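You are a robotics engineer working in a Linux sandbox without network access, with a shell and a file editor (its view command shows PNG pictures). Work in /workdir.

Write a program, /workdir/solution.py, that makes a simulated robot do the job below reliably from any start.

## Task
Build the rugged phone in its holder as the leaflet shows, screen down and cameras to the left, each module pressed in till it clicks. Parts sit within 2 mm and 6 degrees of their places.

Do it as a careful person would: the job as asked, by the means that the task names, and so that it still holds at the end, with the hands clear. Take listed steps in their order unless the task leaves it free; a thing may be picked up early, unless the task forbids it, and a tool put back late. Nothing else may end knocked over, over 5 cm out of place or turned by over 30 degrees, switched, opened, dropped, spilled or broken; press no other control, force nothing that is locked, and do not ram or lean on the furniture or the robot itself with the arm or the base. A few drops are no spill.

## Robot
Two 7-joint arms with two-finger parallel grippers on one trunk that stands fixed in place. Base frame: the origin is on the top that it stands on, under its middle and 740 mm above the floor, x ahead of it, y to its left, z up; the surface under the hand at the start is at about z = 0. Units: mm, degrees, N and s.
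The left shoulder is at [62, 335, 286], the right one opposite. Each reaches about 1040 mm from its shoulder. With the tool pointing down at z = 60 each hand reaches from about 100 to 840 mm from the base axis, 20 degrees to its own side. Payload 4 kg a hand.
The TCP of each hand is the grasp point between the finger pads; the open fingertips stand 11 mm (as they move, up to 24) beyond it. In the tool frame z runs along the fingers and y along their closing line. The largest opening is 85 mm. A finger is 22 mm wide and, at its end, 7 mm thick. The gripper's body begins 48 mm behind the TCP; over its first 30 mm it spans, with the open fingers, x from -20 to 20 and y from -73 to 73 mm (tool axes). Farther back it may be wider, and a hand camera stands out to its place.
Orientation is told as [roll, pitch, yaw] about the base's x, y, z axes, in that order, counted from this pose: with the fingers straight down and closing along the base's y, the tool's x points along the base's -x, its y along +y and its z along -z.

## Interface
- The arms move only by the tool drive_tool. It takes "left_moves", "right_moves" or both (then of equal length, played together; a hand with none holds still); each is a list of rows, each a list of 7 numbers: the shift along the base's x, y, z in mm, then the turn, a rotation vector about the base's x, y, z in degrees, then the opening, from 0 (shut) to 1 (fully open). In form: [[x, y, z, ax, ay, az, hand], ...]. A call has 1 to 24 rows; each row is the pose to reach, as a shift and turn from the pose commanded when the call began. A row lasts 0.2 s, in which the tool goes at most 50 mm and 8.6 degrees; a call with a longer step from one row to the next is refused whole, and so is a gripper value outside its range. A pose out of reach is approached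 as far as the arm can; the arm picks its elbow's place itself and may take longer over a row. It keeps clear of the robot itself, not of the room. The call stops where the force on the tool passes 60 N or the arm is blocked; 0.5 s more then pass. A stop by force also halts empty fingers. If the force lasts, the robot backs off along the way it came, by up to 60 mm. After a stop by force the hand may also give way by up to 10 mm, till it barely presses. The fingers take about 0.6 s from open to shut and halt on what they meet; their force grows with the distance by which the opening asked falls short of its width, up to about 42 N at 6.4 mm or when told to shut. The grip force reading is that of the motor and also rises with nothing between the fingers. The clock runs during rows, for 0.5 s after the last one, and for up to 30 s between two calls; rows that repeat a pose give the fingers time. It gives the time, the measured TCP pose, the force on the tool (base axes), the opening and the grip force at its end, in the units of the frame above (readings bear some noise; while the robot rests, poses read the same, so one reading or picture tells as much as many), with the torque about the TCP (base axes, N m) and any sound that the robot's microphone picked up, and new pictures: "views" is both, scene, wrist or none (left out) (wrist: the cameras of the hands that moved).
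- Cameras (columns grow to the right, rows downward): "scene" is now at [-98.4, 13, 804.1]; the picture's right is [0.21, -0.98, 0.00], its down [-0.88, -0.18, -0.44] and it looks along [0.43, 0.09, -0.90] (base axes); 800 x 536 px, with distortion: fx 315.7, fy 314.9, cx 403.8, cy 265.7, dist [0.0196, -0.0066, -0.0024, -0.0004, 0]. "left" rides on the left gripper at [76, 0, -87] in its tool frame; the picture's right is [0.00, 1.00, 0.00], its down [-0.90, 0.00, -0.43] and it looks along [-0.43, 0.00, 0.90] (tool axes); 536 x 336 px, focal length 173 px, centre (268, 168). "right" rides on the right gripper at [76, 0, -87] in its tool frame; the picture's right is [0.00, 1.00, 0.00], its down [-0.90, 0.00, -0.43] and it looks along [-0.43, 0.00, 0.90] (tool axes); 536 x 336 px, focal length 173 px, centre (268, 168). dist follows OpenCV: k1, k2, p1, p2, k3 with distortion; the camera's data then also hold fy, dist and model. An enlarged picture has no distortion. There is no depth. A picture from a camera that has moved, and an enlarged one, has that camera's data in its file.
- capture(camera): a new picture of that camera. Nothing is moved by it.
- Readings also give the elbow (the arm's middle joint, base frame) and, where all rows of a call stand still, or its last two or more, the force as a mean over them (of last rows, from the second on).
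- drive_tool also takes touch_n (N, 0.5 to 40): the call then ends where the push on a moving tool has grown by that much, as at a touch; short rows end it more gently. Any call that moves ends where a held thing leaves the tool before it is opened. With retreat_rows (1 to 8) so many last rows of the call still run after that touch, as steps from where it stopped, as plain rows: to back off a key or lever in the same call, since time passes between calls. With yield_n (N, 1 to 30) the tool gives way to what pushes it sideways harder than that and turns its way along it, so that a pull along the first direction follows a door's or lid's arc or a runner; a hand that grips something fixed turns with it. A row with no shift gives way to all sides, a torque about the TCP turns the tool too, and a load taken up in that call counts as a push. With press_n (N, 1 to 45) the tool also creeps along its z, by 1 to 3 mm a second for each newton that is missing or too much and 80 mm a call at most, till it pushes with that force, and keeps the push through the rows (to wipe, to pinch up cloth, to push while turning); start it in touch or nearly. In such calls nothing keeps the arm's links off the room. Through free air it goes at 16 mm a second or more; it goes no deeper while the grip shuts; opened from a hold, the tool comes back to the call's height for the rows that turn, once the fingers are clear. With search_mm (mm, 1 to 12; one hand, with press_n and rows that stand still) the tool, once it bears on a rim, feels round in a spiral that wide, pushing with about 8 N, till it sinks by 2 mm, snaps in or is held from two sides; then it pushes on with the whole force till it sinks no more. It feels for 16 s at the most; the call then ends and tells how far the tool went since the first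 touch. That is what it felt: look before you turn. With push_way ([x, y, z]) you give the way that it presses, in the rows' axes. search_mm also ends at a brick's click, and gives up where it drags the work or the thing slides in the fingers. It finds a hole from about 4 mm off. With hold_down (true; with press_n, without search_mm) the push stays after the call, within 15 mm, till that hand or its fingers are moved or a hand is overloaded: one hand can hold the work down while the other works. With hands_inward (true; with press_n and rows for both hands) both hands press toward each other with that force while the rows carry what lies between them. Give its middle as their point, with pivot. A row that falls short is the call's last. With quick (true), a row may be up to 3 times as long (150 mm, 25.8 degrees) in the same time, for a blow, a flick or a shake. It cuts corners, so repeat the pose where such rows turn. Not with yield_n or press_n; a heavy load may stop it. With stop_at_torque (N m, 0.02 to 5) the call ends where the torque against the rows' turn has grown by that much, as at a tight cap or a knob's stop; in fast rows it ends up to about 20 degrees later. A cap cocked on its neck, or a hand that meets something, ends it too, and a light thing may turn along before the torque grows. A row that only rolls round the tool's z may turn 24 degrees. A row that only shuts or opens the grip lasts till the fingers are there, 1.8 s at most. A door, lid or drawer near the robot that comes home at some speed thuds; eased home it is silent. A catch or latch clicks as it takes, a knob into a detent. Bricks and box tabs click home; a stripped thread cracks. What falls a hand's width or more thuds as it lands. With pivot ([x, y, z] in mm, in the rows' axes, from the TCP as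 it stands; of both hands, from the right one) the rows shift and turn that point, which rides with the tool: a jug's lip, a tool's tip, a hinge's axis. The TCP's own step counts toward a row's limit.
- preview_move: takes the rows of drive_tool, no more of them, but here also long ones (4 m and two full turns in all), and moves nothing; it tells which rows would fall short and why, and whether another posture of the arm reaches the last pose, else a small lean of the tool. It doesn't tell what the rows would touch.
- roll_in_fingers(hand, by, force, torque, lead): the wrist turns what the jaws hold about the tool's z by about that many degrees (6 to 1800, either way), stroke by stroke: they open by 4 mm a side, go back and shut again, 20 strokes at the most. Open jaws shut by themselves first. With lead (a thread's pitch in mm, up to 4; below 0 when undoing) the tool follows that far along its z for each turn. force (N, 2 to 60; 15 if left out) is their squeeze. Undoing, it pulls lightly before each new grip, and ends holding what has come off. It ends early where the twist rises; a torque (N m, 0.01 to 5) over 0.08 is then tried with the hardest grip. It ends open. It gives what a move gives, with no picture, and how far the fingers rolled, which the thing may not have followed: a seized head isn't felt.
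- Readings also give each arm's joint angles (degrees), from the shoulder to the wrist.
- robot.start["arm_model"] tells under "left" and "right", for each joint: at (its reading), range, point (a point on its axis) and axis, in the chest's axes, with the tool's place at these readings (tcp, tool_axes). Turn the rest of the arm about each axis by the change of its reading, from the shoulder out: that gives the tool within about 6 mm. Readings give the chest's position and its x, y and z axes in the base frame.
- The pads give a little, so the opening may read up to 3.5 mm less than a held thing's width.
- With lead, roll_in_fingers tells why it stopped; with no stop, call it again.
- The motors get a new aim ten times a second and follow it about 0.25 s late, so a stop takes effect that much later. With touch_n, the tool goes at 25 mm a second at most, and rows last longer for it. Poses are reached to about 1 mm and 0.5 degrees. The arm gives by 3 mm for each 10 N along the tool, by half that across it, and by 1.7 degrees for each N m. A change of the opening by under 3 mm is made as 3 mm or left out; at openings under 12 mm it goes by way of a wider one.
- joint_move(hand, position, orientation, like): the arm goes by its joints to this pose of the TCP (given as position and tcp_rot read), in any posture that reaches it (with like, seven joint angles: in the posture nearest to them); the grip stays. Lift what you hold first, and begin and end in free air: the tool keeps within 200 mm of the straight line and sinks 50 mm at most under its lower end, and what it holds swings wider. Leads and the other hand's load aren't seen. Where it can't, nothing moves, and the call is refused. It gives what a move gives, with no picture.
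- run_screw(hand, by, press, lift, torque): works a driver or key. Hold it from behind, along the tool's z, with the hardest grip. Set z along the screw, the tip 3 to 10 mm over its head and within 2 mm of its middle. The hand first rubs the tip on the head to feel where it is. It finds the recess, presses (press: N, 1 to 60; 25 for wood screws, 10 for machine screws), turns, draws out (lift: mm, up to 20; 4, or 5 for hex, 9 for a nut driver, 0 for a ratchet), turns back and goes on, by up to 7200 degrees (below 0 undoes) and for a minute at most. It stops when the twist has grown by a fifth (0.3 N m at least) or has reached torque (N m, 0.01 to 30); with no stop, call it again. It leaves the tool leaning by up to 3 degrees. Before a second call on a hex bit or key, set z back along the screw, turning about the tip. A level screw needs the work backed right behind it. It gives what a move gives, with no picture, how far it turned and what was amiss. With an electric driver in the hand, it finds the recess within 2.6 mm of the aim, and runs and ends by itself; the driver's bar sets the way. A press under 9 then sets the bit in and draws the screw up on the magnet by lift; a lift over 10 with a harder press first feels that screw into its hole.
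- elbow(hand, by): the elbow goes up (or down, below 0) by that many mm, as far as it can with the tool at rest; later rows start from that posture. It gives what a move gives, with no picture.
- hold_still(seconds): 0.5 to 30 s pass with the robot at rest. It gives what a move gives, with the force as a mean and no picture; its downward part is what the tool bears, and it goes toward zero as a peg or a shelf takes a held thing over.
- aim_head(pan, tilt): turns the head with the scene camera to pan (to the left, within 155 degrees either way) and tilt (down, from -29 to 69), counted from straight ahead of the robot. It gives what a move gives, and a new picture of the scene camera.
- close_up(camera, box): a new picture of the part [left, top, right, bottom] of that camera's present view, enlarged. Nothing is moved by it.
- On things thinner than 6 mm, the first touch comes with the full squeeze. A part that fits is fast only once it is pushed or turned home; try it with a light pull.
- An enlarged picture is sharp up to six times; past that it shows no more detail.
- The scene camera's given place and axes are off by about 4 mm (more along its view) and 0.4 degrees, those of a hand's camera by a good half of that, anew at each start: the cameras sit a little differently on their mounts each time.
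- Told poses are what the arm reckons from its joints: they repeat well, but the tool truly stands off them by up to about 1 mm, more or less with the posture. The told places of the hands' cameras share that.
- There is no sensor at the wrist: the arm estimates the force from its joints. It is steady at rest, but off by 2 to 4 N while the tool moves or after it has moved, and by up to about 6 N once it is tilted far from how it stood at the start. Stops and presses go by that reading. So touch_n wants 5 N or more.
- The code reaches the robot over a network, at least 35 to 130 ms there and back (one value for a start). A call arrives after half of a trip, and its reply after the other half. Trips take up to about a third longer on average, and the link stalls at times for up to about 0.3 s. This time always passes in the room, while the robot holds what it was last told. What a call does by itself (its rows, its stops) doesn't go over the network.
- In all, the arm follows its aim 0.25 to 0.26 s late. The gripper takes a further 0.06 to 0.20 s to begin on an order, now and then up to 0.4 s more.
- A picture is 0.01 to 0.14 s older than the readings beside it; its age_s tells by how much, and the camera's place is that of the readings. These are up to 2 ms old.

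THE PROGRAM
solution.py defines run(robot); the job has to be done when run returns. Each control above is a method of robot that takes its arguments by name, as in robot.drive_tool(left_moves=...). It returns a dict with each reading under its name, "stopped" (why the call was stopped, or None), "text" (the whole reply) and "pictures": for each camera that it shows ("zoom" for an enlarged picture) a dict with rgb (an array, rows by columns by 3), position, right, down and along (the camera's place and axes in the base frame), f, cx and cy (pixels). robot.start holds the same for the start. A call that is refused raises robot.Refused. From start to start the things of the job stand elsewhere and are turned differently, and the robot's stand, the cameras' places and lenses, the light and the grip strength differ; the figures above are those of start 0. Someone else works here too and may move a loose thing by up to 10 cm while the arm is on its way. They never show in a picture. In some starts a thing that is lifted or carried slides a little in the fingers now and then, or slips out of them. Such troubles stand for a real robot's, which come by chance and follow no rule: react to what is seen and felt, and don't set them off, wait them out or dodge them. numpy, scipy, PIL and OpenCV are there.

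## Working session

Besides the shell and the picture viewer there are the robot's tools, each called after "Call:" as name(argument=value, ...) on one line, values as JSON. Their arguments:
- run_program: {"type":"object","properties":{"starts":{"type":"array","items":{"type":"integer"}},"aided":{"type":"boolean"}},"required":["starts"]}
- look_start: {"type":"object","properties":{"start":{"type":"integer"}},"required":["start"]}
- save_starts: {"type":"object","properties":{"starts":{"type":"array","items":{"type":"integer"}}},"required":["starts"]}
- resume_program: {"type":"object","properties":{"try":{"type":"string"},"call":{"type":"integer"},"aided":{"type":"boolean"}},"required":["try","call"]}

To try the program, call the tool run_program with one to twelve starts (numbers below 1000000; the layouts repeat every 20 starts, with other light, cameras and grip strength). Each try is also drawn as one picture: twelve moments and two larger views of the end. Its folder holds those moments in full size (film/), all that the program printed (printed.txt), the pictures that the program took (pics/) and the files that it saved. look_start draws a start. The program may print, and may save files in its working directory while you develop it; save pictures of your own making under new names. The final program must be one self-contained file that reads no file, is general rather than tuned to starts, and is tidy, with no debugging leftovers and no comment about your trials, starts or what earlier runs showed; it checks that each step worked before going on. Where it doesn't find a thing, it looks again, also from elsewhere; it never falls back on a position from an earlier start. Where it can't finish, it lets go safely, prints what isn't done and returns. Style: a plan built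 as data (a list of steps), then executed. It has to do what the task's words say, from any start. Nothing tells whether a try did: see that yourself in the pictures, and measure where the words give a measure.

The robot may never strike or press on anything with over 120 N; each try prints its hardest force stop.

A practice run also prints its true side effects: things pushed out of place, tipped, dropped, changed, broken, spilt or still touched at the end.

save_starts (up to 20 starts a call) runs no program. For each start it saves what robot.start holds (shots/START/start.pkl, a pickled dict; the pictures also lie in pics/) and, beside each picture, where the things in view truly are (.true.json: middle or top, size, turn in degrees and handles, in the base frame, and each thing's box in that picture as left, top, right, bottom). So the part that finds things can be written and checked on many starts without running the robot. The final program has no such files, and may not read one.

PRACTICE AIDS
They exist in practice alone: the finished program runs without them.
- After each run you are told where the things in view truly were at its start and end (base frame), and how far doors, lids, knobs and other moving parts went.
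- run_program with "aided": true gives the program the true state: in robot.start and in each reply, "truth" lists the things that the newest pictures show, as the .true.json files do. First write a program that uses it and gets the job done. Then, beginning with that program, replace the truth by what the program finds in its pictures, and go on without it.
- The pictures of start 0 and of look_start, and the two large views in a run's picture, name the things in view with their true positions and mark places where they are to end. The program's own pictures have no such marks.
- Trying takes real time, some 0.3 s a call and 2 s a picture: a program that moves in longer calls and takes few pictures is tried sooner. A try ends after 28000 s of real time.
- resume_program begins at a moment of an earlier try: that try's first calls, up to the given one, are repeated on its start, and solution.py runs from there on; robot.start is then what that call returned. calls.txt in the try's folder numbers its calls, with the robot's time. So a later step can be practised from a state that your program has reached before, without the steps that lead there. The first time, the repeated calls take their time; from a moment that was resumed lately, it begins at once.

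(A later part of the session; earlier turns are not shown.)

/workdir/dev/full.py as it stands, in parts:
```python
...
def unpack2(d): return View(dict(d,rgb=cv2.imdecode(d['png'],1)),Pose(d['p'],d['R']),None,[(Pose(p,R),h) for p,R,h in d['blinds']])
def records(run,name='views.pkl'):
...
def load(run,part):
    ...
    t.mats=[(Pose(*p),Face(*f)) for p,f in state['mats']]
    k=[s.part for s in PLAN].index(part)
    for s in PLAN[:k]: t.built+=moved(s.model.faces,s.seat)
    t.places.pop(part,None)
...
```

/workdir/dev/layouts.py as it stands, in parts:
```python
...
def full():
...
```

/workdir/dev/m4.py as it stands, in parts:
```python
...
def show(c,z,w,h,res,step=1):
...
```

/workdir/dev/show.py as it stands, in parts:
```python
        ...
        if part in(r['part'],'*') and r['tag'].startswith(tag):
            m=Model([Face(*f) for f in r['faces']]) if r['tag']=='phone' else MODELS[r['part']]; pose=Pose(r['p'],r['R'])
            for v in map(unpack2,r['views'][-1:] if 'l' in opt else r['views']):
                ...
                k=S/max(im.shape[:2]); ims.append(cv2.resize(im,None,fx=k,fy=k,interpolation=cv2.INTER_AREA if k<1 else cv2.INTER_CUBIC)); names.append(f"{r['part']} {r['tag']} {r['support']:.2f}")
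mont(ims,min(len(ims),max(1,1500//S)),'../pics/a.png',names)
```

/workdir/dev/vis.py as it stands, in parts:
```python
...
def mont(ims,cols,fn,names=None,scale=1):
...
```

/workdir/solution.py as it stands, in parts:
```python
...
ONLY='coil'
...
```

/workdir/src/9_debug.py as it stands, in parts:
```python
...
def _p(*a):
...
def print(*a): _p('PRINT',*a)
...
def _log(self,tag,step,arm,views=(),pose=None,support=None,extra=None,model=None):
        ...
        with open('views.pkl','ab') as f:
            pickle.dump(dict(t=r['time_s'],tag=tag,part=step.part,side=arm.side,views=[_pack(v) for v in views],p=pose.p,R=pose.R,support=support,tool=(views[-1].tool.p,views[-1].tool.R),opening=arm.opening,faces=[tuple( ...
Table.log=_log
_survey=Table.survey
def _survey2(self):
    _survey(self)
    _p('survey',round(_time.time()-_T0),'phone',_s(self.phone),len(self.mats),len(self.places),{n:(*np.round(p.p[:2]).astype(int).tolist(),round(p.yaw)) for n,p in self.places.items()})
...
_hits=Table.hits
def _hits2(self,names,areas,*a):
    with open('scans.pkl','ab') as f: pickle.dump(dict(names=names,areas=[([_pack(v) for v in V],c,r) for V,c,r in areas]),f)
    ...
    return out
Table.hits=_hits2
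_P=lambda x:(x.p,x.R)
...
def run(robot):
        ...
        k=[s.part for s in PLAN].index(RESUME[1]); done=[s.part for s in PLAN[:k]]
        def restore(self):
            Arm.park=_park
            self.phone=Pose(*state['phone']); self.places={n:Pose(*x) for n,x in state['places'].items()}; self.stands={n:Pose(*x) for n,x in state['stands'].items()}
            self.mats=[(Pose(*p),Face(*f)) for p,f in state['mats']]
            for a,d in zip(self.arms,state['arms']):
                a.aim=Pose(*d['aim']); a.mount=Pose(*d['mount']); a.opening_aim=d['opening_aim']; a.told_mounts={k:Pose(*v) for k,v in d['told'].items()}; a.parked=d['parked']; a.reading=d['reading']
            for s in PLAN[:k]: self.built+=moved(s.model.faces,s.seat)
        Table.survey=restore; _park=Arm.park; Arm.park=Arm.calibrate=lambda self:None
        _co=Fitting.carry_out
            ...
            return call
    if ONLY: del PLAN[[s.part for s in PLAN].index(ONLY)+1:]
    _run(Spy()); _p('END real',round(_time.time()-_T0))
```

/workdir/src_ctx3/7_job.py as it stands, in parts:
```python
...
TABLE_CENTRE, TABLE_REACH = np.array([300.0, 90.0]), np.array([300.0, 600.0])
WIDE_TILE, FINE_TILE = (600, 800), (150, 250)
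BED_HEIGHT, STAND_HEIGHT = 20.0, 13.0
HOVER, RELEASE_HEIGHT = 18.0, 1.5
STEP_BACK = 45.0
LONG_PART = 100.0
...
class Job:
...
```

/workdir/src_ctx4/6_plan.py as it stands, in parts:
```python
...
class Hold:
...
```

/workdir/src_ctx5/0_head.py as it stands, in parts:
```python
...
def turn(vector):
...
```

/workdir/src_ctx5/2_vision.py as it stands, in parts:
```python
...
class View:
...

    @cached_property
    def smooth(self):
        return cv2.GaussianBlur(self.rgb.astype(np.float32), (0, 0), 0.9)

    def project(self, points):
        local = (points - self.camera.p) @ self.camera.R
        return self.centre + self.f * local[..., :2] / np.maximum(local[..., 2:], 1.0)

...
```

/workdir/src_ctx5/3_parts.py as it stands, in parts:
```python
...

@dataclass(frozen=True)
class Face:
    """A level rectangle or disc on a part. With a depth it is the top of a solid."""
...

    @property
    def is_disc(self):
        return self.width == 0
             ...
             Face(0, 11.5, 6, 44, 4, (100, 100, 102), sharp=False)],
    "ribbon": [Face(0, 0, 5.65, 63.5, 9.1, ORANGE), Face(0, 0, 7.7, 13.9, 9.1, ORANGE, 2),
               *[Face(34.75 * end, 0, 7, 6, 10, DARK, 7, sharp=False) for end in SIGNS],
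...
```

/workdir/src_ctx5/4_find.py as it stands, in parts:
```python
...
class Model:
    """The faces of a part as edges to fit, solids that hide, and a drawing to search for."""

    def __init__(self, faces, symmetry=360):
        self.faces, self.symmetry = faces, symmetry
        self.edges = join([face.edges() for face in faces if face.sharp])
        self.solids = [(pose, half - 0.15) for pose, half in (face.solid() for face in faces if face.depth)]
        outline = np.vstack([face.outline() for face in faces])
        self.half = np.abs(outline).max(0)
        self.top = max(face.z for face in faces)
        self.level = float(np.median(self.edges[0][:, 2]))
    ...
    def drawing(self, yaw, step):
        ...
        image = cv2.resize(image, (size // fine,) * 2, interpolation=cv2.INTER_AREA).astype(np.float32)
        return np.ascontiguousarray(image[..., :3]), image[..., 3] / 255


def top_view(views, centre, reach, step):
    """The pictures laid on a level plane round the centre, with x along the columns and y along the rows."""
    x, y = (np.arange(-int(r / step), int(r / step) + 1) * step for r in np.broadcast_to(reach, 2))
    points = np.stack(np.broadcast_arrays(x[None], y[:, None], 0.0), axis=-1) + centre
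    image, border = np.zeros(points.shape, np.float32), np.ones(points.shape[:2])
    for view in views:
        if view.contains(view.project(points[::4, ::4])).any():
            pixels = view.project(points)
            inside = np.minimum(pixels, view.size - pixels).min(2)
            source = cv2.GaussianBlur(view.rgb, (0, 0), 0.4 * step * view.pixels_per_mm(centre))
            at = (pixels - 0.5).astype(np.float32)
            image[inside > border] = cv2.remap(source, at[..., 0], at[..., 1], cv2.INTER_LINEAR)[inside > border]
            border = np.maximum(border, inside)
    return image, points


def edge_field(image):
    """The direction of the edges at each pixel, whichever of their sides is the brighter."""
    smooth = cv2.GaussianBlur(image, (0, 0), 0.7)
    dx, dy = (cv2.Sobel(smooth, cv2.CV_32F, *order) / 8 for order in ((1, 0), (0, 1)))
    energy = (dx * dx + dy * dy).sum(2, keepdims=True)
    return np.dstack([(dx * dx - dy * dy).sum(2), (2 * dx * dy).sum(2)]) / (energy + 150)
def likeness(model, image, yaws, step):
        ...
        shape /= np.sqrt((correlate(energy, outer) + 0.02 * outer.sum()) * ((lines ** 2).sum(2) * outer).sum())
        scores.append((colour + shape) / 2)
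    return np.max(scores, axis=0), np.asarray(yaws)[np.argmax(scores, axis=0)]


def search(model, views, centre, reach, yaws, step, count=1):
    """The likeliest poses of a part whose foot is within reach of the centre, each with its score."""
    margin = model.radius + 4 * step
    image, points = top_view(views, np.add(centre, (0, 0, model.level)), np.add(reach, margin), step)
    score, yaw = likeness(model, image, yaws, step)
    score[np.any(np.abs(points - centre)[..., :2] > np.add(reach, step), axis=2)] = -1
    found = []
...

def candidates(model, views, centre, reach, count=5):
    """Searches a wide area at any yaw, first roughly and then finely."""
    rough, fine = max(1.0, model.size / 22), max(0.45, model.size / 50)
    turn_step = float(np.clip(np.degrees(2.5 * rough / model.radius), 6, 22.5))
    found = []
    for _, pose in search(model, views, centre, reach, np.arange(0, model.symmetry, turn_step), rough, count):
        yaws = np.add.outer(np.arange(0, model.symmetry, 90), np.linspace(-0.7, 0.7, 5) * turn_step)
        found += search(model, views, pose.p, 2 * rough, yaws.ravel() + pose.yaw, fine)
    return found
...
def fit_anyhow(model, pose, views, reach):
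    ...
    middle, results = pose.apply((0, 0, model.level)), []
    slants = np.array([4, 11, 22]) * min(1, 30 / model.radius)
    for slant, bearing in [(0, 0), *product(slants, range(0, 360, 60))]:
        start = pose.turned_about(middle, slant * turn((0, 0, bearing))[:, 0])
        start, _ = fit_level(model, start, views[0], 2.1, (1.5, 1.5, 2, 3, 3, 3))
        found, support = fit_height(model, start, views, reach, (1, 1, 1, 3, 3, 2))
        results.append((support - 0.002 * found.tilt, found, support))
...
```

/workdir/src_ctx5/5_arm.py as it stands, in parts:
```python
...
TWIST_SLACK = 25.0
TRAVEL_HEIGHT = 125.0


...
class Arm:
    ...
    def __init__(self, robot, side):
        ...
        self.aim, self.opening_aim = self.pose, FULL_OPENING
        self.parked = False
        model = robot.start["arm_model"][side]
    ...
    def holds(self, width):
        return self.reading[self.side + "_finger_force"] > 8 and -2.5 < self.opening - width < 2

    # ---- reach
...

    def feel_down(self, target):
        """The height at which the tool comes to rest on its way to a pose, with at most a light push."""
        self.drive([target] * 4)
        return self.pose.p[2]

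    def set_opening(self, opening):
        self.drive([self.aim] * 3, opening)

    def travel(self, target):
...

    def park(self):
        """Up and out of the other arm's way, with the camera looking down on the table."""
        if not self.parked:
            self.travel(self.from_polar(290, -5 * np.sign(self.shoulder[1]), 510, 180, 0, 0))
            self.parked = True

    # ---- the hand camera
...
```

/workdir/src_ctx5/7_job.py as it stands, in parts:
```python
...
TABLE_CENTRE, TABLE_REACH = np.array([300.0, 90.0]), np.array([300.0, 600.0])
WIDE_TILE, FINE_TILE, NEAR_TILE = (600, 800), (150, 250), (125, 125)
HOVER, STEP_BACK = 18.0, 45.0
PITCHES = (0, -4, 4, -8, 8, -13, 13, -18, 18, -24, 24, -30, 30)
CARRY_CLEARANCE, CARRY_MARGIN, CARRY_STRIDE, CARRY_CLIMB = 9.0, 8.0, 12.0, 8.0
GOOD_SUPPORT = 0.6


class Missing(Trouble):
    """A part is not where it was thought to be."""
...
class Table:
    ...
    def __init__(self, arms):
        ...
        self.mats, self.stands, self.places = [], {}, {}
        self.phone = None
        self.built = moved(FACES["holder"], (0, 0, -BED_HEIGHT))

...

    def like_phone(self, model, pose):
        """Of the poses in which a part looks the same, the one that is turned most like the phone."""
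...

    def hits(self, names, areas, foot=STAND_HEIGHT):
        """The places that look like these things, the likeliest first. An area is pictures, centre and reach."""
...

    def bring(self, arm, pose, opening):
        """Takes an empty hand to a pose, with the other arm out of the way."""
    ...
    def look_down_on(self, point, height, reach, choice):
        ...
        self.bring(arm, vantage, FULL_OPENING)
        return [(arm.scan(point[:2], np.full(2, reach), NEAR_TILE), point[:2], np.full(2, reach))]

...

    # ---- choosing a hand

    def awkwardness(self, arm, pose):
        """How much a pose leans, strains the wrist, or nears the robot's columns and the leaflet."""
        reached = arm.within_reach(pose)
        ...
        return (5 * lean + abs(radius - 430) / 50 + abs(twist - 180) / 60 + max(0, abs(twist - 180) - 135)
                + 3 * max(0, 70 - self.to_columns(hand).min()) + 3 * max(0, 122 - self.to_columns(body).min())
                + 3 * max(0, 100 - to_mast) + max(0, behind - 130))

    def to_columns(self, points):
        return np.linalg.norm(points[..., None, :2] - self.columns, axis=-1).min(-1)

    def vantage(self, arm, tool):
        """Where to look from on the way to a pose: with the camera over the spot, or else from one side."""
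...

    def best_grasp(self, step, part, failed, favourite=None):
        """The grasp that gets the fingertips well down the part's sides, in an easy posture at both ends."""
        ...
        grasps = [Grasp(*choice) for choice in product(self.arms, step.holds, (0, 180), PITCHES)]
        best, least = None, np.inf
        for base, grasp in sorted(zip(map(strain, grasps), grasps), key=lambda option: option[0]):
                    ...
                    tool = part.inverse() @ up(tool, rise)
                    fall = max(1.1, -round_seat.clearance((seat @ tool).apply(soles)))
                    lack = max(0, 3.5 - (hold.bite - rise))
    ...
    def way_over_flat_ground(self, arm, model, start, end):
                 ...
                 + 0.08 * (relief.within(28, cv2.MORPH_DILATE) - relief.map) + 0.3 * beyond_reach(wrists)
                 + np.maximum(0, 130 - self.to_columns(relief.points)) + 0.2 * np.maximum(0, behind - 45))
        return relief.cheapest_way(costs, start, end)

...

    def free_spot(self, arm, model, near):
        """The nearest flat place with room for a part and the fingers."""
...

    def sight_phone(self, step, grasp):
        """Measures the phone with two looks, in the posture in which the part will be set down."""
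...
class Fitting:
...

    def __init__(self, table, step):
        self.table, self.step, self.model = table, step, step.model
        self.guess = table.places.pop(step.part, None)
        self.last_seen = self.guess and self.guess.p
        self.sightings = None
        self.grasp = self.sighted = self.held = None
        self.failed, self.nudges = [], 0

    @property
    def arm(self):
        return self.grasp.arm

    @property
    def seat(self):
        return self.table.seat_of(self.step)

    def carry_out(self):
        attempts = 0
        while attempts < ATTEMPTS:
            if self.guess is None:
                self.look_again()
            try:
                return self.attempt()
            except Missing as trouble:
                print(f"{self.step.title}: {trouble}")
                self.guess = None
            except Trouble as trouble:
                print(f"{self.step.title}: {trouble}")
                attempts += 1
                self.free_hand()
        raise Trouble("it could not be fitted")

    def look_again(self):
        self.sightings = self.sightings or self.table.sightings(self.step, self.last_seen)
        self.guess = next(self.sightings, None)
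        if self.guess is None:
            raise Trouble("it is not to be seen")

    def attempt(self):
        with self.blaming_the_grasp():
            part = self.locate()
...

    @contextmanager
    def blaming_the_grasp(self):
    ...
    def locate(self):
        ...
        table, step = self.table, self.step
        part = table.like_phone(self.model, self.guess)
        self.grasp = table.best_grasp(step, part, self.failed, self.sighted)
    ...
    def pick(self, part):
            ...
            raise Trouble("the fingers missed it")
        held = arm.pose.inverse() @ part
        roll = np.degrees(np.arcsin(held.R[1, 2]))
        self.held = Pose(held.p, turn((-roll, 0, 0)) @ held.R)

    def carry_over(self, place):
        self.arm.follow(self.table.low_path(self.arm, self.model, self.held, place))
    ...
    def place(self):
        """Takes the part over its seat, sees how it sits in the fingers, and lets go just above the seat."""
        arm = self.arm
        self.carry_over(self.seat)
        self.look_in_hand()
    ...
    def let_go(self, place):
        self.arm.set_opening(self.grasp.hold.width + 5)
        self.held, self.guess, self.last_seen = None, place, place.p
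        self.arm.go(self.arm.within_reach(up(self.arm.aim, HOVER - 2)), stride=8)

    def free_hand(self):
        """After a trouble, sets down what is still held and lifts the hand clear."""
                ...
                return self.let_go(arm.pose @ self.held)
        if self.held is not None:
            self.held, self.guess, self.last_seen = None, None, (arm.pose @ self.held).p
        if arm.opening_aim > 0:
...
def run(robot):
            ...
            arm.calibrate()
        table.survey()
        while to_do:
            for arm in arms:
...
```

```bash
cd /workdir && python - <<'EOF'
import re
def sub(path, old, new, count=1):
    s=open(path).read()
    assert s.count(old)>=1, (path, old[:60])
    open(path,'w').write(s.replace(old,new,count))

# ---- parts
sub('src/3_parts.py','Face(0, 0, 5.65, 63.5, 9.1, ORANGE),','Face(0, 0, 5.65, 63.5, 9.1, ORANGE, 1),')

# ---- find
F='src/4_find.py'
sub(F,'''    """The faces of a part as edges to fit, solids that hide, and a drawing to search for."""

    def __init__(self, faces, symmetry=360):
        self.faces, self.symmetry = faces, symmetry
        self.edges = join([face.edges() for face in faces if face.sharp])
''','''    """The faces of a part as edges to fit, solids that hide, and a drawing to search for.

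    A plain model is known by its outline alone.
    """

    def __init__(self, faces, symmetry=360, plain_edges=None):
        self.faces, self.symmetry, self.plain = faces, symmetry, plain_edges is not None
        self.edges = plain_edges or join([face.edges() for face in faces if face.sharp])
''')
sub(F,'''        return np.ascontiguousarray(image[..., :3]), image[..., 3] / 255

''','''        return np.ascontiguousarray(image[..., :3]), image[..., 3] / 255

    def tumbled(self, R):
        """The plain model of the part after a turn that lays it another way up, and the part's frame in it."""
        solids, on_back = [face for face in self.faces if face.depth], R[2, 2] < -0.5
        corners = np.vstack([np.insert(face.outline(), 2, z, axis=1)
                             for face in solids for z in (face.z, face.z - face.depth)]) @ R.T
        middle = (corners.min(0) + corners.max(0)) / 2
        own = Pose((*-middle[:2], -(self.corners(Pose(R=R)))[:, 2].min()), R)
        faces, edges = [], []
        for face in solids:
            length, width, depth = np.abs(R) @ np.r_[2 * face.half, face.depth]
            u, v, z = own.apply((face.u, face.v, face.z - face.depth / 2))
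            faces.append(Face(u, v, z + depth / 2, length, face.width if on_back else width, face.colour, depth,
                              face.corner if on_back else 0.5))
            if face.is_disc and not on_back:
                points, tangents = carried(own, join([face.edges(), replace(face, z=face.z - face.depth).edges()]))
                edges.append((points[points[:, 2] > 0.4 * depth], tangents[points[:, 2] > 0.4 * depth]))
            else:
                edges.append(faces[-1].edges())
        symmetry = self.symmetry if on_back else 180 if len(solids) == 1 else 360
        return Model(sorted(faces, key=lambda face: face.z), symmetry, join(edges)), own

''')
sub(F,"        scores.append((colour + shape) / 2)\n","        scores.append(shape if model.plain else (colour + shape) / 2)\n")
sub(F,'''def search(model, views, centre, reach, yaws, step, count=1):
    """The likeliest poses of a part whose foot is within reach of the centre, each with its score."""
''','''def share_explained(things, eye, image, points, size):
    """For each pixel of a top view, what share of the edges round it are outlines of known things."""
    step, lines = points[0, 1, 0] - points[0, 0, 0], np.zeros(image.shape[:2], np.float32)
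    for pose, faces in things:
        for face in faces:
            rays = pose.apply(np.insert(face.outline(), 2, face.z, axis=1)) - eye
            seen = eye + rays * (points[0, 0, 2] - eye[2]) / rays[:, 2:]
            cells = np.round((seen - points[0, 0])[:, :2] / step).astype(np.int32)
            cv2.fillConvexPoly(lines, cells, 0)
            cv2.polylines(lines, [cells], True, 1, int(1.5 + 0.006 * eye[2] / step))
    energy, window = (edge_field(image) ** 2).sum(2), (int(size / step) + 5,) * 2
    return cv2.blur(energy * lines, window) / (cv2.blur(energy, window) + 0.01)


def search(model, views, centre, reach, yaws, step, count=1, known=()):
    """The likeliest poses of a part whose foot is within reach of the centre, each with its score.

    What merely looks like it on one of the known things scores less.
    """
''')
sub(F,'''    score[np.any(np.abs(points - centre)''','''    score *= 1 - 0.7 * share_explained(known, views[0].camera.p, image, points, model.size)
    score[np.any(np.abs(points - centre)''')
sub(F,'''def candidates(model, views, centre, reach, count=5):
    """Searches a wide area at any yaw, first roughly and then finely."""
    rough, fine = max(1.0, model.size / 22), max(0.45, model.size / 50)
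''','''def candidates(model, views, centre, reach, count, known=()):
    """Searches an area at any yaw, first roughly and then finely."""
    rough, fine = max(0.8, model.size / 22), max(0.45, model.size / 50)
''')
sub(F,'''np.arange(0, model.symmetry, turn_step), rough, count):''','''np.arange(0, model.symmetry, turn_step), rough, count, known):''')
sub(F,'''yaws.ravel() + pose.yaw, fine)''','''yaws.ravel() + pose.yaw, fine, 1, known)''')
sub(F,'''    slants = np.array([4, 11, 22]) * min(1, 30 / model.radius)
''','''    slants = np.array([4, 11, 22, 34]) * min(1, 30 / model.radius)
''')
sub(F,'''        start, _ = fit_level(model, start, views[0], 2.1, (1.5, 1.5, 2, 3, 3, 3))
''','''        leeway = 2.1 + min(6, 0.012 * slant * model.radius)
        start, _ = fit_level(model, start, views[0], leeway, (1.5, 1.5, 2, 3, 3, 3))
''')

# ---- arm
A='src/5_arm.py'
sub(A,"TRAVEL_HEIGHT = 125.0\n","TRAVEL_HEIGHT, PARKING_RADIUS = 125.0, 290.0\nNEARLY_SHUT, SQUEEZE = 2.2, 1.6\n")
s=open(A).read()
s=s.replace("self.parked = False","self.parked = None")
open(A,'w').write(s)
sub(A,'''    def park(self):
        """Up and out of the other arm's way, with the camera looking down on the table."""
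        if not self.parked:
            self.travel(self.from_polar(290, -5 * np.sign(self.shoulder[1]), 510, 180, 0, 0))
            self.parked = True
''','''    def park(self, radius=PARKING_RADIUS):
        """Up and out of the other arm's way, with the camera looking down on the table."""
        if self.parked != radius:
            self.travel(self.from_polar(radius, -5 * np.sign(self.shoulder[1]), 510, 180, 0, 0))
            self.parked = radius
''')
sub(A,'''        return self.reading[self.side + "_finger_force"] > 8 and -2.5 < self.opening - width < 2
''','''        return self.opening - self.opening_aim > 0.6 and -2.5 < self.opening - width < 2
''')
sub(A,'''    def feel_down(self, target):
        """The height at which the tool comes to rest on its way to a pose, with at most a light push."""
        self.drive([target] * 4)
        return self.pose.p[2]

    def set_opening(self, opening):
        self.drive([self.aim] * 3, opening)
''','''    def rest_on_ground(self, depth):
        """Sinks by at most this much, and ends barely pressing on what it meets."""
        self.drive([up(self.aim, -depth)] * 4)
        self.drive([at_height(self.aim, self.pose.p[2] - 0.4)] * 2)

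    def set_opening(self, opening):
        self.drive([self.aim] * 4, opening)
''')

# ---- plan
P='src/6_plan.py'
sub(P,'''@dataclass(frozen=True)
class Step:''','''@dataclass(frozen=True, eq=False)
class Lie:
    """A way in which a part can lie, and how it is gripped then. On its side, its top faces -u."""
    model: Model
    holds: tuple
    flips: tuple = (0, 180)
    pitch: float = 0.0      # the pitch of the hand that suits best
    own: Pose = None        # the frame of a tumbled part in that of the model

    @property
    def tumbled(self):
        return self.own is not None

    @property
    def may_face_away(self):
        """Whether its outline leaves open which way its top faces."""
        return self.flips == (0,) and self.model.symmetry == 180


def tumbled_lies(upright):
    """The ways in which a small part can come to rest on its back or its side."""
    sides = [turn((0, -90, 0)) @ turn((0, 0, yaw)) for yaw in range(0, upright.symmetry, 90)]
    for R in [turn((180, 0, 0)), *sides]:
        model, own = upright.tumbled(R)
        length, width = 2 * model.half
        bulk = max(model.faces, key=lambda face: face.half.prod() * face.depth)
        across = Hold("v", width, model.top, (bulk.u * (length < 30), 0), model.top)
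        along = Hold("u", length, model.top, (0, bulk.v), model.top)
        if R[2, 2] < -0.5 and min(length, width) < 30:
            yield Lie(model, (across,) * int(length < 30) + (along,) * int(width < 30), pitch=-30, own=own)
        elif R[2, 2] > -0.5 and model.top < 4.8 * min(length, width):
            yield Lie(model, (across,), flips=(0,), pitch=-18, own=own)


@dataclass(frozen=True)
class Step:''')
sub(P,'''    @property
    def touch(self):''','''    @cached_property
    def lies(self):
        """The ways in which the part can lie, upright first."""
        return Lie(self.model, self.holds), *tumbled_lies(self.model)

    @property
    def touch(self):''')
EOF
cat > dev/s7.py <<'EOF'
import glob
for _f in sorted(glob.glob('/workdir/src/[0-6]_*.py')): exec(compile(open(_f).read(),_f,'exec'))
for st in PLAN:
    print(st.part,'; '.join('%s %.1fx%.1fx%.1f s%d %s'%('back' if l.pitch==-30 else 'side',*2*l.model.half,l.model.top,l.model.symmetry,','.join('%s%.1f@%.0f,%.0f'%(h.closing,h.width,*h.at) for h in l.holds)) for l in st.lies[1:]))
EOF
python dev/s7.py
```

```text
frame 
antenna back 7.9x10.9x5.2 s180 v10.9@0,0,u7.9@0,0; side 4.9x10.9x7.9 s180 v10.9@0,0; side 4.9x7.9x10.9 s180 v7.9@0,0
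earpiece back 8.0x13.9x5.2 s180 v13.9@0,0,u8.0@0,0; side 4.9x13.9x8.0 s180 v13.9@0,0; side 4.9x8.0x14.0 s180 v8.0@0,0
motor back 9.0x9.0x4.3 s1 v9.0@0,0,u9.0@0,0; side 4.1x9.0x9.0 s180 v9.0@0,0
board 
speaker back 20.6x21.7x6.2 s180 v21.7@0,0,u20.6@0,-0; side 5.3x21.7x20.6 s180 v21.7@0,0; side 5.3x20.6x21.7 s180 v20.6@0,0
charge back 20.7x21.8x5.5 s360 v21.8@0,0,u20.7@0,-0; side 5.5x21.8x20.7 s360 v21.8@2,0; side 5.5x20.7x21.8 s360 v20.7@2,0; side 5.5x21.8x20.7 s360 v21.8@2,0; side 5.5x20.7x21.8 s360 v20.7@2,0
card back 13.9x11.9x4.2 s180 v11.9@0,0,u13.9@0,0; side 3.9x11.9x13.9 s180 v11.9@0,0; side 3.9x13.9x11.9 s180 v13.9@0,0
shield back 13.9x11.9x4.1 s180 v11.9@0,0,u13.9@0,0; side 3.9x11.9x13.9 s180 v11.9@0,0; side 3.9x13.9x11.9 s180 v13.9@0,0
small back 8.9x8.9x6.4 s90 v8.9@0,0,u8.9@0,0; side 5.0x8.9x8.9 s180 v8.9@0,0
medium back 10.9x10.9x6.9 s90 v10.9@0,0,u10.9@0,0; side 5.5x10.9x10.9 s180 v10.9@0,0
large back 12.9x12.9x7.4 s90 v12.9@0,0,u12.9@0,0; side 6.0x12.9x12.9 s180 v12.9@0,0
cell 
ribbon back 75.5x10.0x7.7 s180 u75.5@0,-0; side 7.7x75.5x10.0 s360 v75.5@-1,0
link back 18.1x10.0x7.2 s360 v10.0@-6,0,u18.1@0,0; side 7.0x10.0x18.1 s360 v10.0@0,0; side 7.0x18.1x10.0 s360 v18.1@0,0; side 7.0x10.0x18.1 s360 v10.0@0,0; side 7.0x18.1x10.0 s360 v18.1@0,0
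coil back 25.9x21.9x3.0 s180 v21.9@0,0,u25.9@0,-0
cover 
grip back 49.8x17.9x4.1 s180 u49.8@0,-0; side 3.9x49.8x17.9 s180 v49.8@0,0
reader back 12.0x12.0x4.1 s1 v12.0@0,0,u12.0@0,0; side 4.0x12.0x12.0 s180 v12.0@0,0
window back 17.9x49.8x4.2 s180 v49.8@0,0; side 3.8x49.8x17.9 s180 v49.8@0,0
```

```bash
cd /workdir && python - <<'EOF'
def sub(path, old, new, count=1):
    s=open(path).read()
    assert s.count(old)>=1, (path, old[:60])
    open(path,'w').write(s.replace(old,new,count))
def between(path, start, end, new):
    s=open(path).read(); a=s.index(start); b=s.index(end,a)
    open(path,'w').write(s[:a]+new+s[b:])
J='src/7_job.py'
sub(J,'''WIDE_TILE, FINE_TILE, NEAR_TILE = (600, 800), (150, 250), (125, 125)
HOVER, STEP_BACK = 18.0, 45.0
''','''WIDE_TILE, FINE_TILE = (600, 800), (150, 250)
SURVEY_ROUNDS = ((20, 0.5), (0, 0.75), (0, 0.55), (0, 0.3))     # least size, least score
HOVER, STEP_BACK, LAID_BACK = 18.0, 45.0, 62.0
''')
sub(J,'''GOOD_SUPPORT = 0.6
''','''GOOD_SUPPORT = 0.6
HAND_UNDERSIDE = np.array([(x, y, z) for x, back in ((-21, range(-48, -80, -6)), (-45, range(-80, -200, -6)))
                           for y in range(-54, 55, 6) for z in back])
''')
between(J,'''        self.phone = None
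''','''    def like_phone''','''        self.phone, self.built = Pose(), []

    @property
    def things(self):
        """Everything that is known to stand on the table, as poses with faces."""
        return [*[(pose, [face]) for pose, face in self.mats],
                *[(pose, stand_faces(name)) for name, pose in self.stands.items()],
                (self.phone, self.built),
                *[(pose, FACES[name]) for name, pose in self.places.items()]]

    def seat_of(self, step):
        return self.phone @ Pose(step.seat)

    def relief(self, centre, reach=130.0, step=0.25):
        return Relief(self.things, centre, reach, step)

''')
between(J,'''    def hits(self''','''    def bring(self''','''    def is_clear_of_leaflets(self, point):
        u, v, _ = self.phone.inverse().apply(point)
        return v < 130 - 0.15 * abs(u)

    def hits(self, models, areas, foot):
        """The places that look like these models, the likeliest first. An area is pictures, centre and reach."""
        found = [(score, key, pose) for key, model in models.items() for views, centre, reach in areas
                 for score, pose in candidates(model, views, np.r_[centre, foot], reach, 6, self.things)]
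        return sorted([hit for hit in found if hit[0] > 0.3], key=lambda hit: -hit[0])

    def note(self, names, areas, foot):
        """Notes where these things lie: first the large and the plain ones, then the rest in the places left."""
        for least_size, least_score in SURVEY_ROUNDS:
            models = {name: MODELS[name] for name in names if name not in self.places and MODELS[name].size > least_size}
            for score, name, pose in self.hits(models, areas, foot):
                if score > least_score and name not in self.places and not self.is_taken(pose.p):
                    self.places[name] = pose

    def halves(self, tile, radius=PARKING_RADIUS):
        """Each half of the table, as its arm sees it from high up."""
        for arm in self.arms:
            arm.park(radius)
        reach = TABLE_REACH * (1, 0.62)
        centres = [TABLE_CENTRE + (0, np.sign(arm.shoulder[1])) * (TABLE_REACH - reach) for arm in self.arms]
        return [(arm.scan(centre, reach, tile), centre, reach) for arm, centre in zip(self.arms, centres)]

    def find_holder(self):
        for tile, radius in ((WIDE_TILE, PARKING_RADIUS), (FINE_TILE, PARKING_RADIUS + 90)):
            for _, _, holder in self.hits({"holder": MODELS["holder"]}, self.halves(tile, radius), 0):
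                self.phone = Pose.level(*holder.p[:2], BED_HEIGHT, wrap(holder.yaw + 90, 180) - 90)
                self.built = moved(FACES["holder"], (0, 0, -BED_HEIGHT))
                return
        raise Trouble("the holder is not to be seen")

    def survey(self, steps, radius=PARKING_RADIUS):
        """Finds the mats, and the parts for these steps, afresh."""
        names, halves = [step.part for step in steps], self.halves(WIDE_TILE, radius)
        stands, self.mats, self.stands, self.places = self.stands, [], {}, {}
        self.note([name for name in names if name == "frame"], halves, STAND_HEIGHT)
        self.note([name for name in names if name == "cover"], halves, 0)
        self.mats = blue_mats([view for views, *_ in halves for view in views], TABLE_CENTRE, TABLE_REACH)
        boxes = [(pose.p[:2], np.abs(pose.R[:2, :2]) @ face.half) for pose, face in self.mats]
        areas = [(self.nearest_arms(centre)[0].scan(centre, reach, FINE_TILE), centre, reach) for centre, reach in boxes]
        self.note([name for name in names if name not in ("frame", "cover")], areas, STAND_HEIGHT)
        self.stands = {**self.places, **stands}

''')
between(J,'''        return [(arm.scan(point[:2], np.full(2, reach), NEAR_TILE)''','''    # ---- choosing a hand''','''        return [(arm.scan(point[:2], np.full(2, reach), reach), point[:2], np.full(2, reach))]

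    def likeliest(self, step, areas, foot, least_score):
        """The three likeliest places of a part in these areas, each with the way it seems to lie."""
        found = []
        for score, lie, pose in self.hits({lie: lie.model for lie in step.lies}, areas, foot):
            if score > least_score and all(np.linalg.norm(pose.p - other.p) > 9 for _, other in found):
                found.append((lie, pose))
        return [(lie, pose) for lie, pose in found if self.is_clear_of_leaflets(pose.p) or pose.p[2] > 1][:3]

    def sightings(self, step, near):
        """Where a part may be: close to where it last was, further round, anywhere, and so again from elsewhere."""
        for choice, radius, least_score in ((0, PARKING_RADIUS, 0.45), (4, PARKING_RADIUS + 90, 0.33)):
            for height, reach in ((170, 65.0), (300, 120.0)) if near is not None else ():
                ground = np.median(self.relief(near, 40.0, 2.0).map)
                yield from self.likeliest(step, self.look_down_on(near, height, reach, choice), ground, least_score)
            known, self.stands = step.part in self.stands, dict(self.stands)
            self.survey(PLAN[PLAN.index(step):], radius)
            if step.part in self.places:
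                yield step.lies[0], self.places.pop(step.part)
                if not known:
                    self.stands.pop(step.part, None)
            yield from self.likeliest(step, self.halves(FINE_TILE, radius), 0, least_score)

''')
sub(J,'''            known, self.stands = step.part in self.stands, dict(self.stands)
            self.survey(PLAN[PLAN.index(step):], radius)
            if step.part in self.places:
                yield step.lies[0], self.places.pop(step.part)
                if not known:
                    self.stands.pop(step.part, None)
''','''            self.survey(PLAN[PLAN.index(step):], radius)
            if step.part in self.places:
                yield step.lies[0], self.places.pop(step.part)
''')
sub(J,'''        """How much a pose leans, strains the wrist, or nears the robot's columns and the leaflet."""''',
      '''        """How much a pose leans, strains the wrist, or nears the robot's columns, the table and the leaflet."""''')
sub(J,'''3 * max(0, 122 - self.to_columns(body).min())
                + 3 * max(0, 100 - to_mast) + max(0, behind - 130))
''','''3 * max(0, 122 - self.to_columns(body).min())
                + 3 * max(0, 150 - self.to_other_arm(arm, body).min()) + 3 * max(0, 100 - to_mast)
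                + 2 * max(0, 42 - hand[:, 2].min()) + max(0, behind - 130))
''')
sub(J,'''    def vantage(self, arm, tool):''','''    def to_other_arm(self, arm, points):
        other, = (other for other in self.arms if other is not arm)
        return np.linalg.norm(points[..., :2] - other.shoulder[:2], axis=-1)

    def vantage(self, arm, tool):''')
between(J,'''    def best_grasp(self''','''        best, least = None, np.inf''','''    def best_grasp(self, step, lie, part, failed, favourite=None):
        """The grasp that gets the fingertips well down the part's sides, in an easy posture at both ends."""
        goal = at_height(part, 2 * BED_HEIGHT) if lie.tumbled else self.seat_of(step)
        round_part, round_goal = self.relief(part.p), self.relief(goal.p)

        def strain(grasp):
            ends = [pose @ grasp.usual for pose in (part, goal)]
            return (sum(self.awkwardness(grasp.arm, end)
                        + min(10, 0.5 * self.awkwardness(grasp.arm, stepped_back(up(end, HOVER)))) for end in ends)
                    + 1.2 * abs(grasp.pitch - lie.pitch) + 20 * (grasp.hold is not lie.holds[0])
                    - 10 * (grasp.way == favourite)
                    + sum(10 * (grasp.hold is other.hold) + 20 * (grasp.way == other.way) for other in failed))

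        grasps = [Grasp(*choice) for choice in product(self.arms, lie.holds, lie.flips, PITCHES)]
''')
sub(J,"-round_seat.clearance((seat @ tool).apply(soles)))","-round_goal.clearance((goal @ tool).apply(soles)))")
sub(J,'''np.maximum(0, 130 - self.to_columns(relief.points)) + 0.2 * np.maximum(0, behind - 45))''',
      '''np.maximum(0, 130 - self.to_columns(relief.points)) + 0.2 * np.maximum(0, behind - 45)
                 + np.maximum(0, 165 - self.to_other_arm(arm, wrists + arm.shoulder)))''')
between(J,'''    def free_spot(self''','''    def sight_phone(self''','''    def free_spots(self, arm, model, near):
        """Flat places with room for a part and the fingers, the best first, and what each costs."""
        relief = self.relief(near, 260.0, 4.0)
        points, in_phone = relief.points, self.phone.inverse().apply(relief.points)
        wrists = points + (0, 0, WRIST_BEHIND_TCP + 25) - arm.shoulder
        too_far = (np.abs(np.linalg.norm(wrists, axis=2) - 470) - 150, 190 - self.to_columns(points),
                   in_phone[..., 1] - 20, np.abs(in_phone[..., 0]) - 500)
        costs = (np.linalg.norm(points - near, axis=2) + 200 * relief.within(model.radius + 30, cv2.MORPH_GRADIENT)
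                 + 5 * np.maximum(0, too_far).sum(0))[::4, ::4].ravel()
        return [(points[::4, ::4].reshape(-1, 3)[index], costs[index]) for index in costs.argsort()]

    def laid_back_pose(self, arm, model, near):
        """The hand laid far back, with its fingertips on free ground and nothing in the way behind them."""
        relief, options = self.relief(near, 460.0, 2.0), []
        for (spot, cost), swing in product(self.free_spots(arm, model, near)[:150], range(-60, 61, 30)):
            yaw = Pose(R=np.eye(3)).yaw + np.degrees(np.arctan2(*(spot - arm.shoulder)[1::-1])) + 180 + swing
            pose = tool_pose(spot, yaw, (0, LAID_BACK)) @ Pose((PAD_HALF_WIDTH, 0, -tip_reach(arm.opening)))
            options.append((0.05 * cost + self.awkwardness(arm, pose)
                            + 10 * max(0, 4 - relief.clearance(pose.apply(HAND_UNDERSIDE))), pose))
        return min(options, key=lambda option: option[0])[1]

    # ---- close looks

    def inspect(self, step, lie, grasp, guess):
        """How and where a loose part lies, from two close looks, and the second of them. The hand ends over it."""
        arm, model, tool = grasp.arm, lie.model, grasp.usual
        guess = Pose.level(*guess.p, guess.yaw)
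        around = self.relief(guess.p).under(guess.apply(grid(np.arange(-70, 71, 3), 2))).max()
        height = max(guess.p[2] + max(0, grasp.hold.bite - 7), around - 10) + HOVER
        self.bring(arm, self.vantage(arm, at_height(guess, height + 8) @ tool), grasp.hold.width + 10)
        views = [arm.look(step.model.corners(guess, 14))]
        fine = max(0.35, model.size / 70)
        turns = np.linspace(-10, 10, 5) * min(1, 30 / model.radius) if model.symmetry > 1 else np.zeros(1)
        score, pose = search(model, views, guess.p, 14, guess.yaw + turns, fine)[0]
        self.log("first", step, arm, views, pose, score, model=model)
        if score < 0.35:
            raise Missing("it is not where it was seen")
        arm.go(arm.within_reach(at_height(pose, height) @ tool))
        views.append(arm.look(step.model.corners(pose, 14)))
        lie, pose, support = best_lie(step.lies, lie, pose, views)
        self.log("second", step, arm, views, pose, support, step.lies.index(lie), model=lie.model)
        if support < GOOD_SUPPORT:
            raise Missing("what lies there is something else")
        return lie, self.grounded(step, lie, pose, views[1]), views[1]

    def grounded(self, step, lie, pose, view):
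        """A measured pose, made exact where the part lies flat on something known."""
        model, stand = lie.model, self.stands.get(step.part)
        if not lie.tumbled and stand is not None and np.linalg.norm((stand.p - pose.p)[:2]) < 6 and pose.tilt < 5:
            if abs(pose.p[2] - stand.p[2]) < 4:
                self.stands[step.part] = levelled(pose, (0, 0, model.level), view, stand.p[2])
                return self.stands[step.part]
            del self.stands[step.part]
        relief = self.relief(pose.p)
        if relief.clearance(pose.apply(model.footprint(0.3))) < -2.8:
            raise Missing("what lies there is part of something else")
        if np.radians(pose.tilt) * model.radius > 0.8:
            return pose
        heights = relief.under(pose.apply(model.footprint()))
        foot = heights[np.abs(heights - pose.p[2]).argmin()]
        return levelled(pose, (0, 0, model.level), view, foot if abs(foot - pose.p[2]) < 2 else pose.p[2])

''')
sub(J,"yaw = Pose(R=np.eye(3)).yaw + np.degrees","yaw = np.degrees")
sub(J,'''@dataclass(frozen=True)
class Grasp:''','''def best_lie(lies, expected, pose, views):
    """Which way up a part lies, its pose and its support. A plain outline has to fit far better than the top."""
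    fits = {expected: fit_anyhow(expected.model, pose, views, 20)}
    if expected.tumbled or fits[expected][1] < 0.8:
        found = {lie: candidates(lie.model, views[:1], pose.p, 7, 1)[0] for lie in lies}
        likeliest = sorted(lies[1:], key=lambda lie: -found[lie][0])[:2]
        for lie in [lies[0], *likeliest]:
            if lie is not expected:
                fits[lie] = fit_anyhow(lie.model, found[lie][1], views, 20)
        merit = {lie: support + (0.5 * (found[lie][0] - 1) if lie.tumbled else 0.2 * (support > GOOD_SUPPORT))
                 for lie, (_, support) in fits.items()}
        expected = max(merit, key=merit.get)
    return expected, *fits[expected]


@dataclass(frozen=True)
class Grasp:''')

between(J,'''    def __init__(self, table, step):''','''    @contextmanager''','''    def __init__(self, table, step):
        self.table, self.step = table, step
        self.lie, self.guess = step.lies[0], table.places.pop(step.part, None)
        self.last_seen = self.guess and self.guess.p
        self.sightings = None
        self.grasp = self.sighted = self.held = None
        self.failed, self.nudges = [], 0

    @property
    def arm(self):
        return self.grasp.arm

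    @property
    def model(self):
        return self.lie.model

    @property
    def seat(self):
        return self.table.seat_of(self.step)

    def carry_out(self):
        for _ in range(ATTEMPTS):
            try:
                part = self.find()
                if not self.lie.tumbled:
                    return self.fit(part)
                self.guess = None
                self.turn_over(part)
            except Missing:
                raise
            except Trouble as trouble:
                print(f"{self.step.title}: {trouble}")
                self.free_hand()
        raise Trouble("it could not be fitted")

    def find(self):
        """The pose of the part, wherever it has got to."""
        while True:
            if self.guess is None:
                self.sightings = self.sightings or self.table.sightings(self.step, self.last_seen)
                self.lie, self.guess = next(self.sightings, (None, None))
                if self.guess is None:
                    raise Missing("it is not to be seen")
            try:
                with self.blaming_the_grasp():
                    return self.locate()
            except Missing as trouble:
                print(f"{self.step.title}: {trouble}")
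                self.guess = None

    def fit(self, part):
        if self.model.gap(part, self.seat) > NEAR_SEAT or part.tilt > 15 or self.nudges >= 2:
            self.nudges = 0
            with self.blaming_the_grasp():
                self.pick(part)
                self.place()
            part = self.look_at_seat()
        while self.model.gap(part, self.seat) > ON_SEAT or abs(wrap(part.yaw - self.seat.yaw)) > ASKEW:
            if self.nudges >= 2:
                raise Trouble("it lies beside its seat")
            self.nudge(part)
            part = self.look_at_seat()
        self.press()
        self.table.built += moved(self.model.faces, self.step.seat)

    def turn_over(self, part):
        """Gives a tumbled part a quarter turn on free ground, by laying the hand back with it."""
        arm = self.arm
        with self.blaming_the_grasp():
            self.pick(part)
            laid_back = self.table.laid_back_pose(arm, self.model, part.p)
            self.carry_over(tool_pose(laid_back.p, yaw_and_lean(laid_back)[0]) @ self.held)
            load = np.vstack([self.model.corners(self.held), finger_soles(arm.opening, arm.opening + 5)])
            release = up(laid_back, RELEASE_HEIGHT - self.table.relief(laid_back.p).clearance(laid_back.apply(load)))
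            arm.go(arm.within_reach(up(release, 14)))
            arm.go(arm.within_reach(release), touch_n=12)
        self.table.log("turned", self.step, arm, extra=(arm.pose @ self.held @ self.lie.own, self.grasp.pitch, arm.pose))
        self.let_go(arm.pose @ self.held)
        self.guess = None

''')
between(J,'''        part = table.like_phone(self.model, self.guess)''','''    def carry_over(self''','''        part, sure_of_top = table.like_phone(self.model, self.guess), False
        self.grasp = table.best_grasp(step, self.lie, part, self.failed, self.sighted)
        for _ in range(5):
            way, expected = self.grasp.way, self.lie
            if way != self.sighted and not expected.tumbled:
                table.sight_phone(step, self.grasp)
                self.sighted = way
            self.lie, part, view = table.inspect(step, expected, self.grasp, part)
            if self.lie is not expected:
                part = table.like_phone(self.model, part)
            elif expected.may_face_away and not sure_of_top:
                sure_of_top = True
                top = fit_level(step.model, part @ expected.own, view, 0.9, (1, 1, 1, 3, 3, 3))[1]
                table.log("top", step, self.arm, [view], part @ expected.own, top)
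                if top < 0.65:
                    part, way = part @ Pose.level(0, 0, 0, 180), None
            self.guess, self.last_seen = part, part.p
            self.grasp = table.best_grasp(step, self.lie, part, self.failed, way)
            if self.grasp.way == way:
                return part
        raise Trouble("there is no clear way to take it")

    # ---- from where it lies to its seat

    def pick(self, part):
        """Grips the part. The fingers close the last bit gently, or they may ride up over a thin one."""
        arm, hold, opening = self.arm, self.grasp.hold, self.grasp.opening
        tool = part @ self.grasp.tool
        room = self.table.relief(part.p).clearance(tool.apply(finger_soles(hold.width, opening)))
        tool = up(tool, max(0, 1.3 - room))
        above = tool.shifted(part.R[:, 2] * (self.model.top + 5))
        arm.go(arm.within_reach(at_height(above, max(above.p[2], arm.aim.p[2]))), opening)
        arm.go(arm.within_reach(above))
        arm.go(tool, touch_n=12)
        arm.settle(tool)
        if np.linalg.norm(arm.pose.p - tool.p) > 2:
            raise Trouble("the hand does not get down to it")
        if opening > hold.width + NEARLY_SHUT + 3:
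            arm.set_opening(hold.width + NEARLY_SHUT)
        if room < 1.3:
            arm.rest_on_ground(3.2)
        arm.set_opening(hold.width - SQUEEZE)
        self.table.log("gripped", self.step, arm, extra=(part.inverse() @ arm.pose, hold.closing, self.grasp.pitch, opening))
        if not arm.holds(hold.width):
            raise Trouble("the fingers missed it")
        held = arm.pose.inverse() @ part
        if not self.lie.tumbled:
            held = Pose(held.p, turn((-np.degrees(np.arcsin(held.R[1, 2])), 0, 0)) @ held.R)
        self.held, self.sightings = held, None

''')
sub(J,'''        held = arm.pose.inverse() @ part
        if not self.lie.tumbled:
            held = Pose(held.p, turn((-np.degrees(np.arcsin(held.R[1, 2])), 0, 0)) @ held.R)
        self.held, self.sightings = held, None
''','''        held = arm.pose.inverse() @ part
        roll = np.degrees(np.arcsin(held.R[1, 2]))
        self.held, self.sightings = Pose(held.p, turn((-roll, 0, 0)) @ held.R), None
''')
sub(J,'''        self.held, self.guess, self.last_seen = None, place, place.p
''','''        self.held, self.guess, self.last_seen = None, place, place.p
''')
between(J,'''        arm = self.arm
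        if self.held is not None and arm.holds(self.grasp.hold.width):''','''        if self.held is not None:
            self.held, self.guess''','''        if self.grasp is None:
            return
        arm = self.arm
        if self.held is not None:
            part = arm.pose @ self.held
            below = np.r_[part.p[:2], self.table.relief(part.p).under(part.apply(self.model.footprint())).max()]
            for spot in (self.table.free_spots(arm, self.model, part.p)[0][0], below):
                if arm.holds(self.grasp.hold.width) and self.set_down(Pose.level(*spot, part.yaw)):
                    break
            if arm.holds(self.grasp.hold.width):
                return self.let_go(arm.pose @ self.held)
''')
sub(J,'''    def free_hand(self):''','''    def set_down(self, place):
        """Brings the held part down on a place, and tells whether that worked."""
        try:
            if np.linalg.norm(((self.arm.pose @ self.held).p - place.p)[:2]) > CARRY_STRIDE:
                self.carry_over(place)
            self.arm.go(self.lowest_over(place), touch_n=10)
            return True
        except Trouble as trouble:
            print(f"{self.step.title}: {trouble}")
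            return False

    def free_hand(self):''')
sub(J,"        table.survey()\n","        table.find_holder()\n        table.survey(PLAN)\n")

D='src/9_debug.py'
sub(D,'''def _survey2(self):
    _survey(self)''','''def _survey2(self,*a):
    _survey(self,*a)''')
between(D,'def _hits2','Table.hits=_hits2','''def _hits2(self,models,areas,foot):
    if not models: return []
    out=_hits(self,models,areas,foot); K=list(models); lost=isinstance(K[0],Lie)
    if areas is not _LAST[0]:
        with open('scans.pkl','ab') as f: pickle.dump(dict(t=self.arms[0].reading['time_s'],foot=foot,areas=[([_pack(v) for v in V],c,r) for V,c,r in areas]),f)
        _LAST[0]=areas; _LAST[1]+=1
    if lost: _p('HITS',_LAST[1]-1,[(K.index(n),*np.round(p.p[:2]).astype(int).tolist(),round(p.yaw),round(c,2)) for c,n,p in out[:4]])
    return out
_LAST=[None,0]
''')
sub(D,"faces=[tuple(vars(x).values()) for x in (model or step.model).faces]),f)","faces=[tuple(vars(x).values()) for x in (model or step.model).faces],edges=(model or step.model).edges),f)")
sub(D,'''        def restore(self):
            Arm.park=_park
''','''        def restore(self,*a):
            Arm.park=_park; Table.survey=_survey2; self.built=moved(FACES["holder"],(0,0,-BED_HEIGHT))
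''')
sub(D,"a.parked=d['parked'];","a.parked=PARKING_RADIUS if d['parked'] else None;")
sub(D,"Arm.park=Arm.calibrate=lambda self:None","Table.find_holder=Arm.park=Arm.calibrate=lambda self:None")
sub(D,"    if ONLY: del PLAN[[s.part for s in PLAN].index(ONLY)+1:]\n","""    if ONLY:
        _i3=Fitting.__init__; names=[s.part for s in PLAN]
        def _i4(self,table,step):
            if names.index(step.part)>names.index(ONLY): raise Trouble('enough')
            _i3(self,table,step)
        Fitting.__init__=_i4
""")
EOF
python - <<'EOF'
s=open('/workdir/dev/show.py').read()
s=s.replace("m=Model([Face(*f) for f in r['faces']]) if r['tag']=='phone' else MODELS[r['part']];","m=Model([Face(*f) for f in r['faces']],360,r.get('edges'));")
s=s.replace("mont(ims,","ims,names=ims[:int(__import__('os').environ.get('N',12))],names\nmont(ims,")
open('/workdir/dev/show.py','w').write(s)
s=open('/workdir/dev/full.py').read()
s=s.replace("    k=[s.part for s in PLAN].index(part)\n","    k=[s.part for s in PLAN].index(part); t.built=moved(FACES['holder'],(0,0,-BED_HEIGHT))\n")
open('/workdir/dev/full.py','w').write(s)
EOF
./mk.sh; cat > dev/s8.py <<'EOF'
from full import *
for run,n,ks in(('023_start34','shield',(2,3)),('023_start30','reader',(3,4)),('023_start26','grip',(3,4)),('023_start25','coil',(2,))):
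    t,st=load(run,n); S=records(run,'scans.pkl')
    for k in ks:
        areas=[([unpack2(v) for v in V],c,r) for V,c,r in S[k]['areas']]; t0=time.time()
        out=t.hits({i:l.model for i,l in enumerate(st.lies)},areas,5)
        print(run,n,areas[0][1:],[(i,*p.p[:2].round().astype(int).tolist(),round(p.yaw),round(s,2)) for s,i,p in out[:6]],round(time.time()-t0))
EOF
cd dev; python s8.py
```

```text
023_start34 shield (array([190.31, 339.72]), array([50., 50.])) [(3, 197, 351, 64, 0.48), (3, 183, 331, 64, 0.48), (3, 183, 334, 53, 0.47), (2, 183, 331, 61, 0.46), (2, 182, 335, 55, 0.45), (1, 193, 339, 63, 0.45)] 2
023_start34 shield (array([220.65, 269.02]), array([50., 50.])) [(3, 208, 272, 68, 0.55), (3, 202, 274, 64, 0.53), (2, 208, 272, 67, 0.53), (1, 211, 283, -112, 0.51), (3, 211, 293, 74, 0.5), (2, 217, 230, 37, 0.5)] 2
023_start30 reader (array([375.  , 122.14]), array([50., 50.])) [(1, 350, 163, 0, 0.8), (2, 396, 82, 91, 0.54), (2, 389, 82, 91, 0.54), (2, 404, 82, 91, 0.51), (2, 404, 82, 91, 0.51), (2, 406, 82, 91, 0.5)] 1
023_start30 reader (array([375.  , 122.14]), array([120., 120.])) [(1, 350, 162, 7, 0.77), (2, 379, 62, 91, 0.51), (1, 421, 198, -7, 0.5), (2, 366, 63, 91, 0.49), (2, 331, 4, 0, 0.48), (1, 270, 133, 7, 0.48)] 1
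023_start26 grip (array([372.83, -95.74]), array([50., 50.])) [(0, 371, -123, 101, 0.72), (0, 369, -116, 100, 0.65), (2, 366, -127, 10, 0.57), (2, 366, -128, 12, 0.57), (0, 372, -129, 101, 0.54), (0, 375, -120, 83, 0.49)] 4
023_start26 grip (array([372.83, -95.74]), array([120., 120.])) [(0, 370, -122, 101, 0.66), (2, 337, -28, 0, 0.65), (2, 337, -27, 0, 0.65), (2, 337, -23, 0, 0.65), (2, 337, -28, 0, 0.65), (2, 337, -20, 0, 0.65)] 7
023_start25 coil (array([ 361.51, -261.03]), array([50., 50.])) [(0, 345, -286, 101, 0.89), (1, 345, -286, 101, 0.64), (1, 311, -251, 101, 0.58), (1, 311, -282, 91, 0.45), (1, 312, -212, 3, 0.42), (1, 311, -240, 91, 0.41)] 2
```

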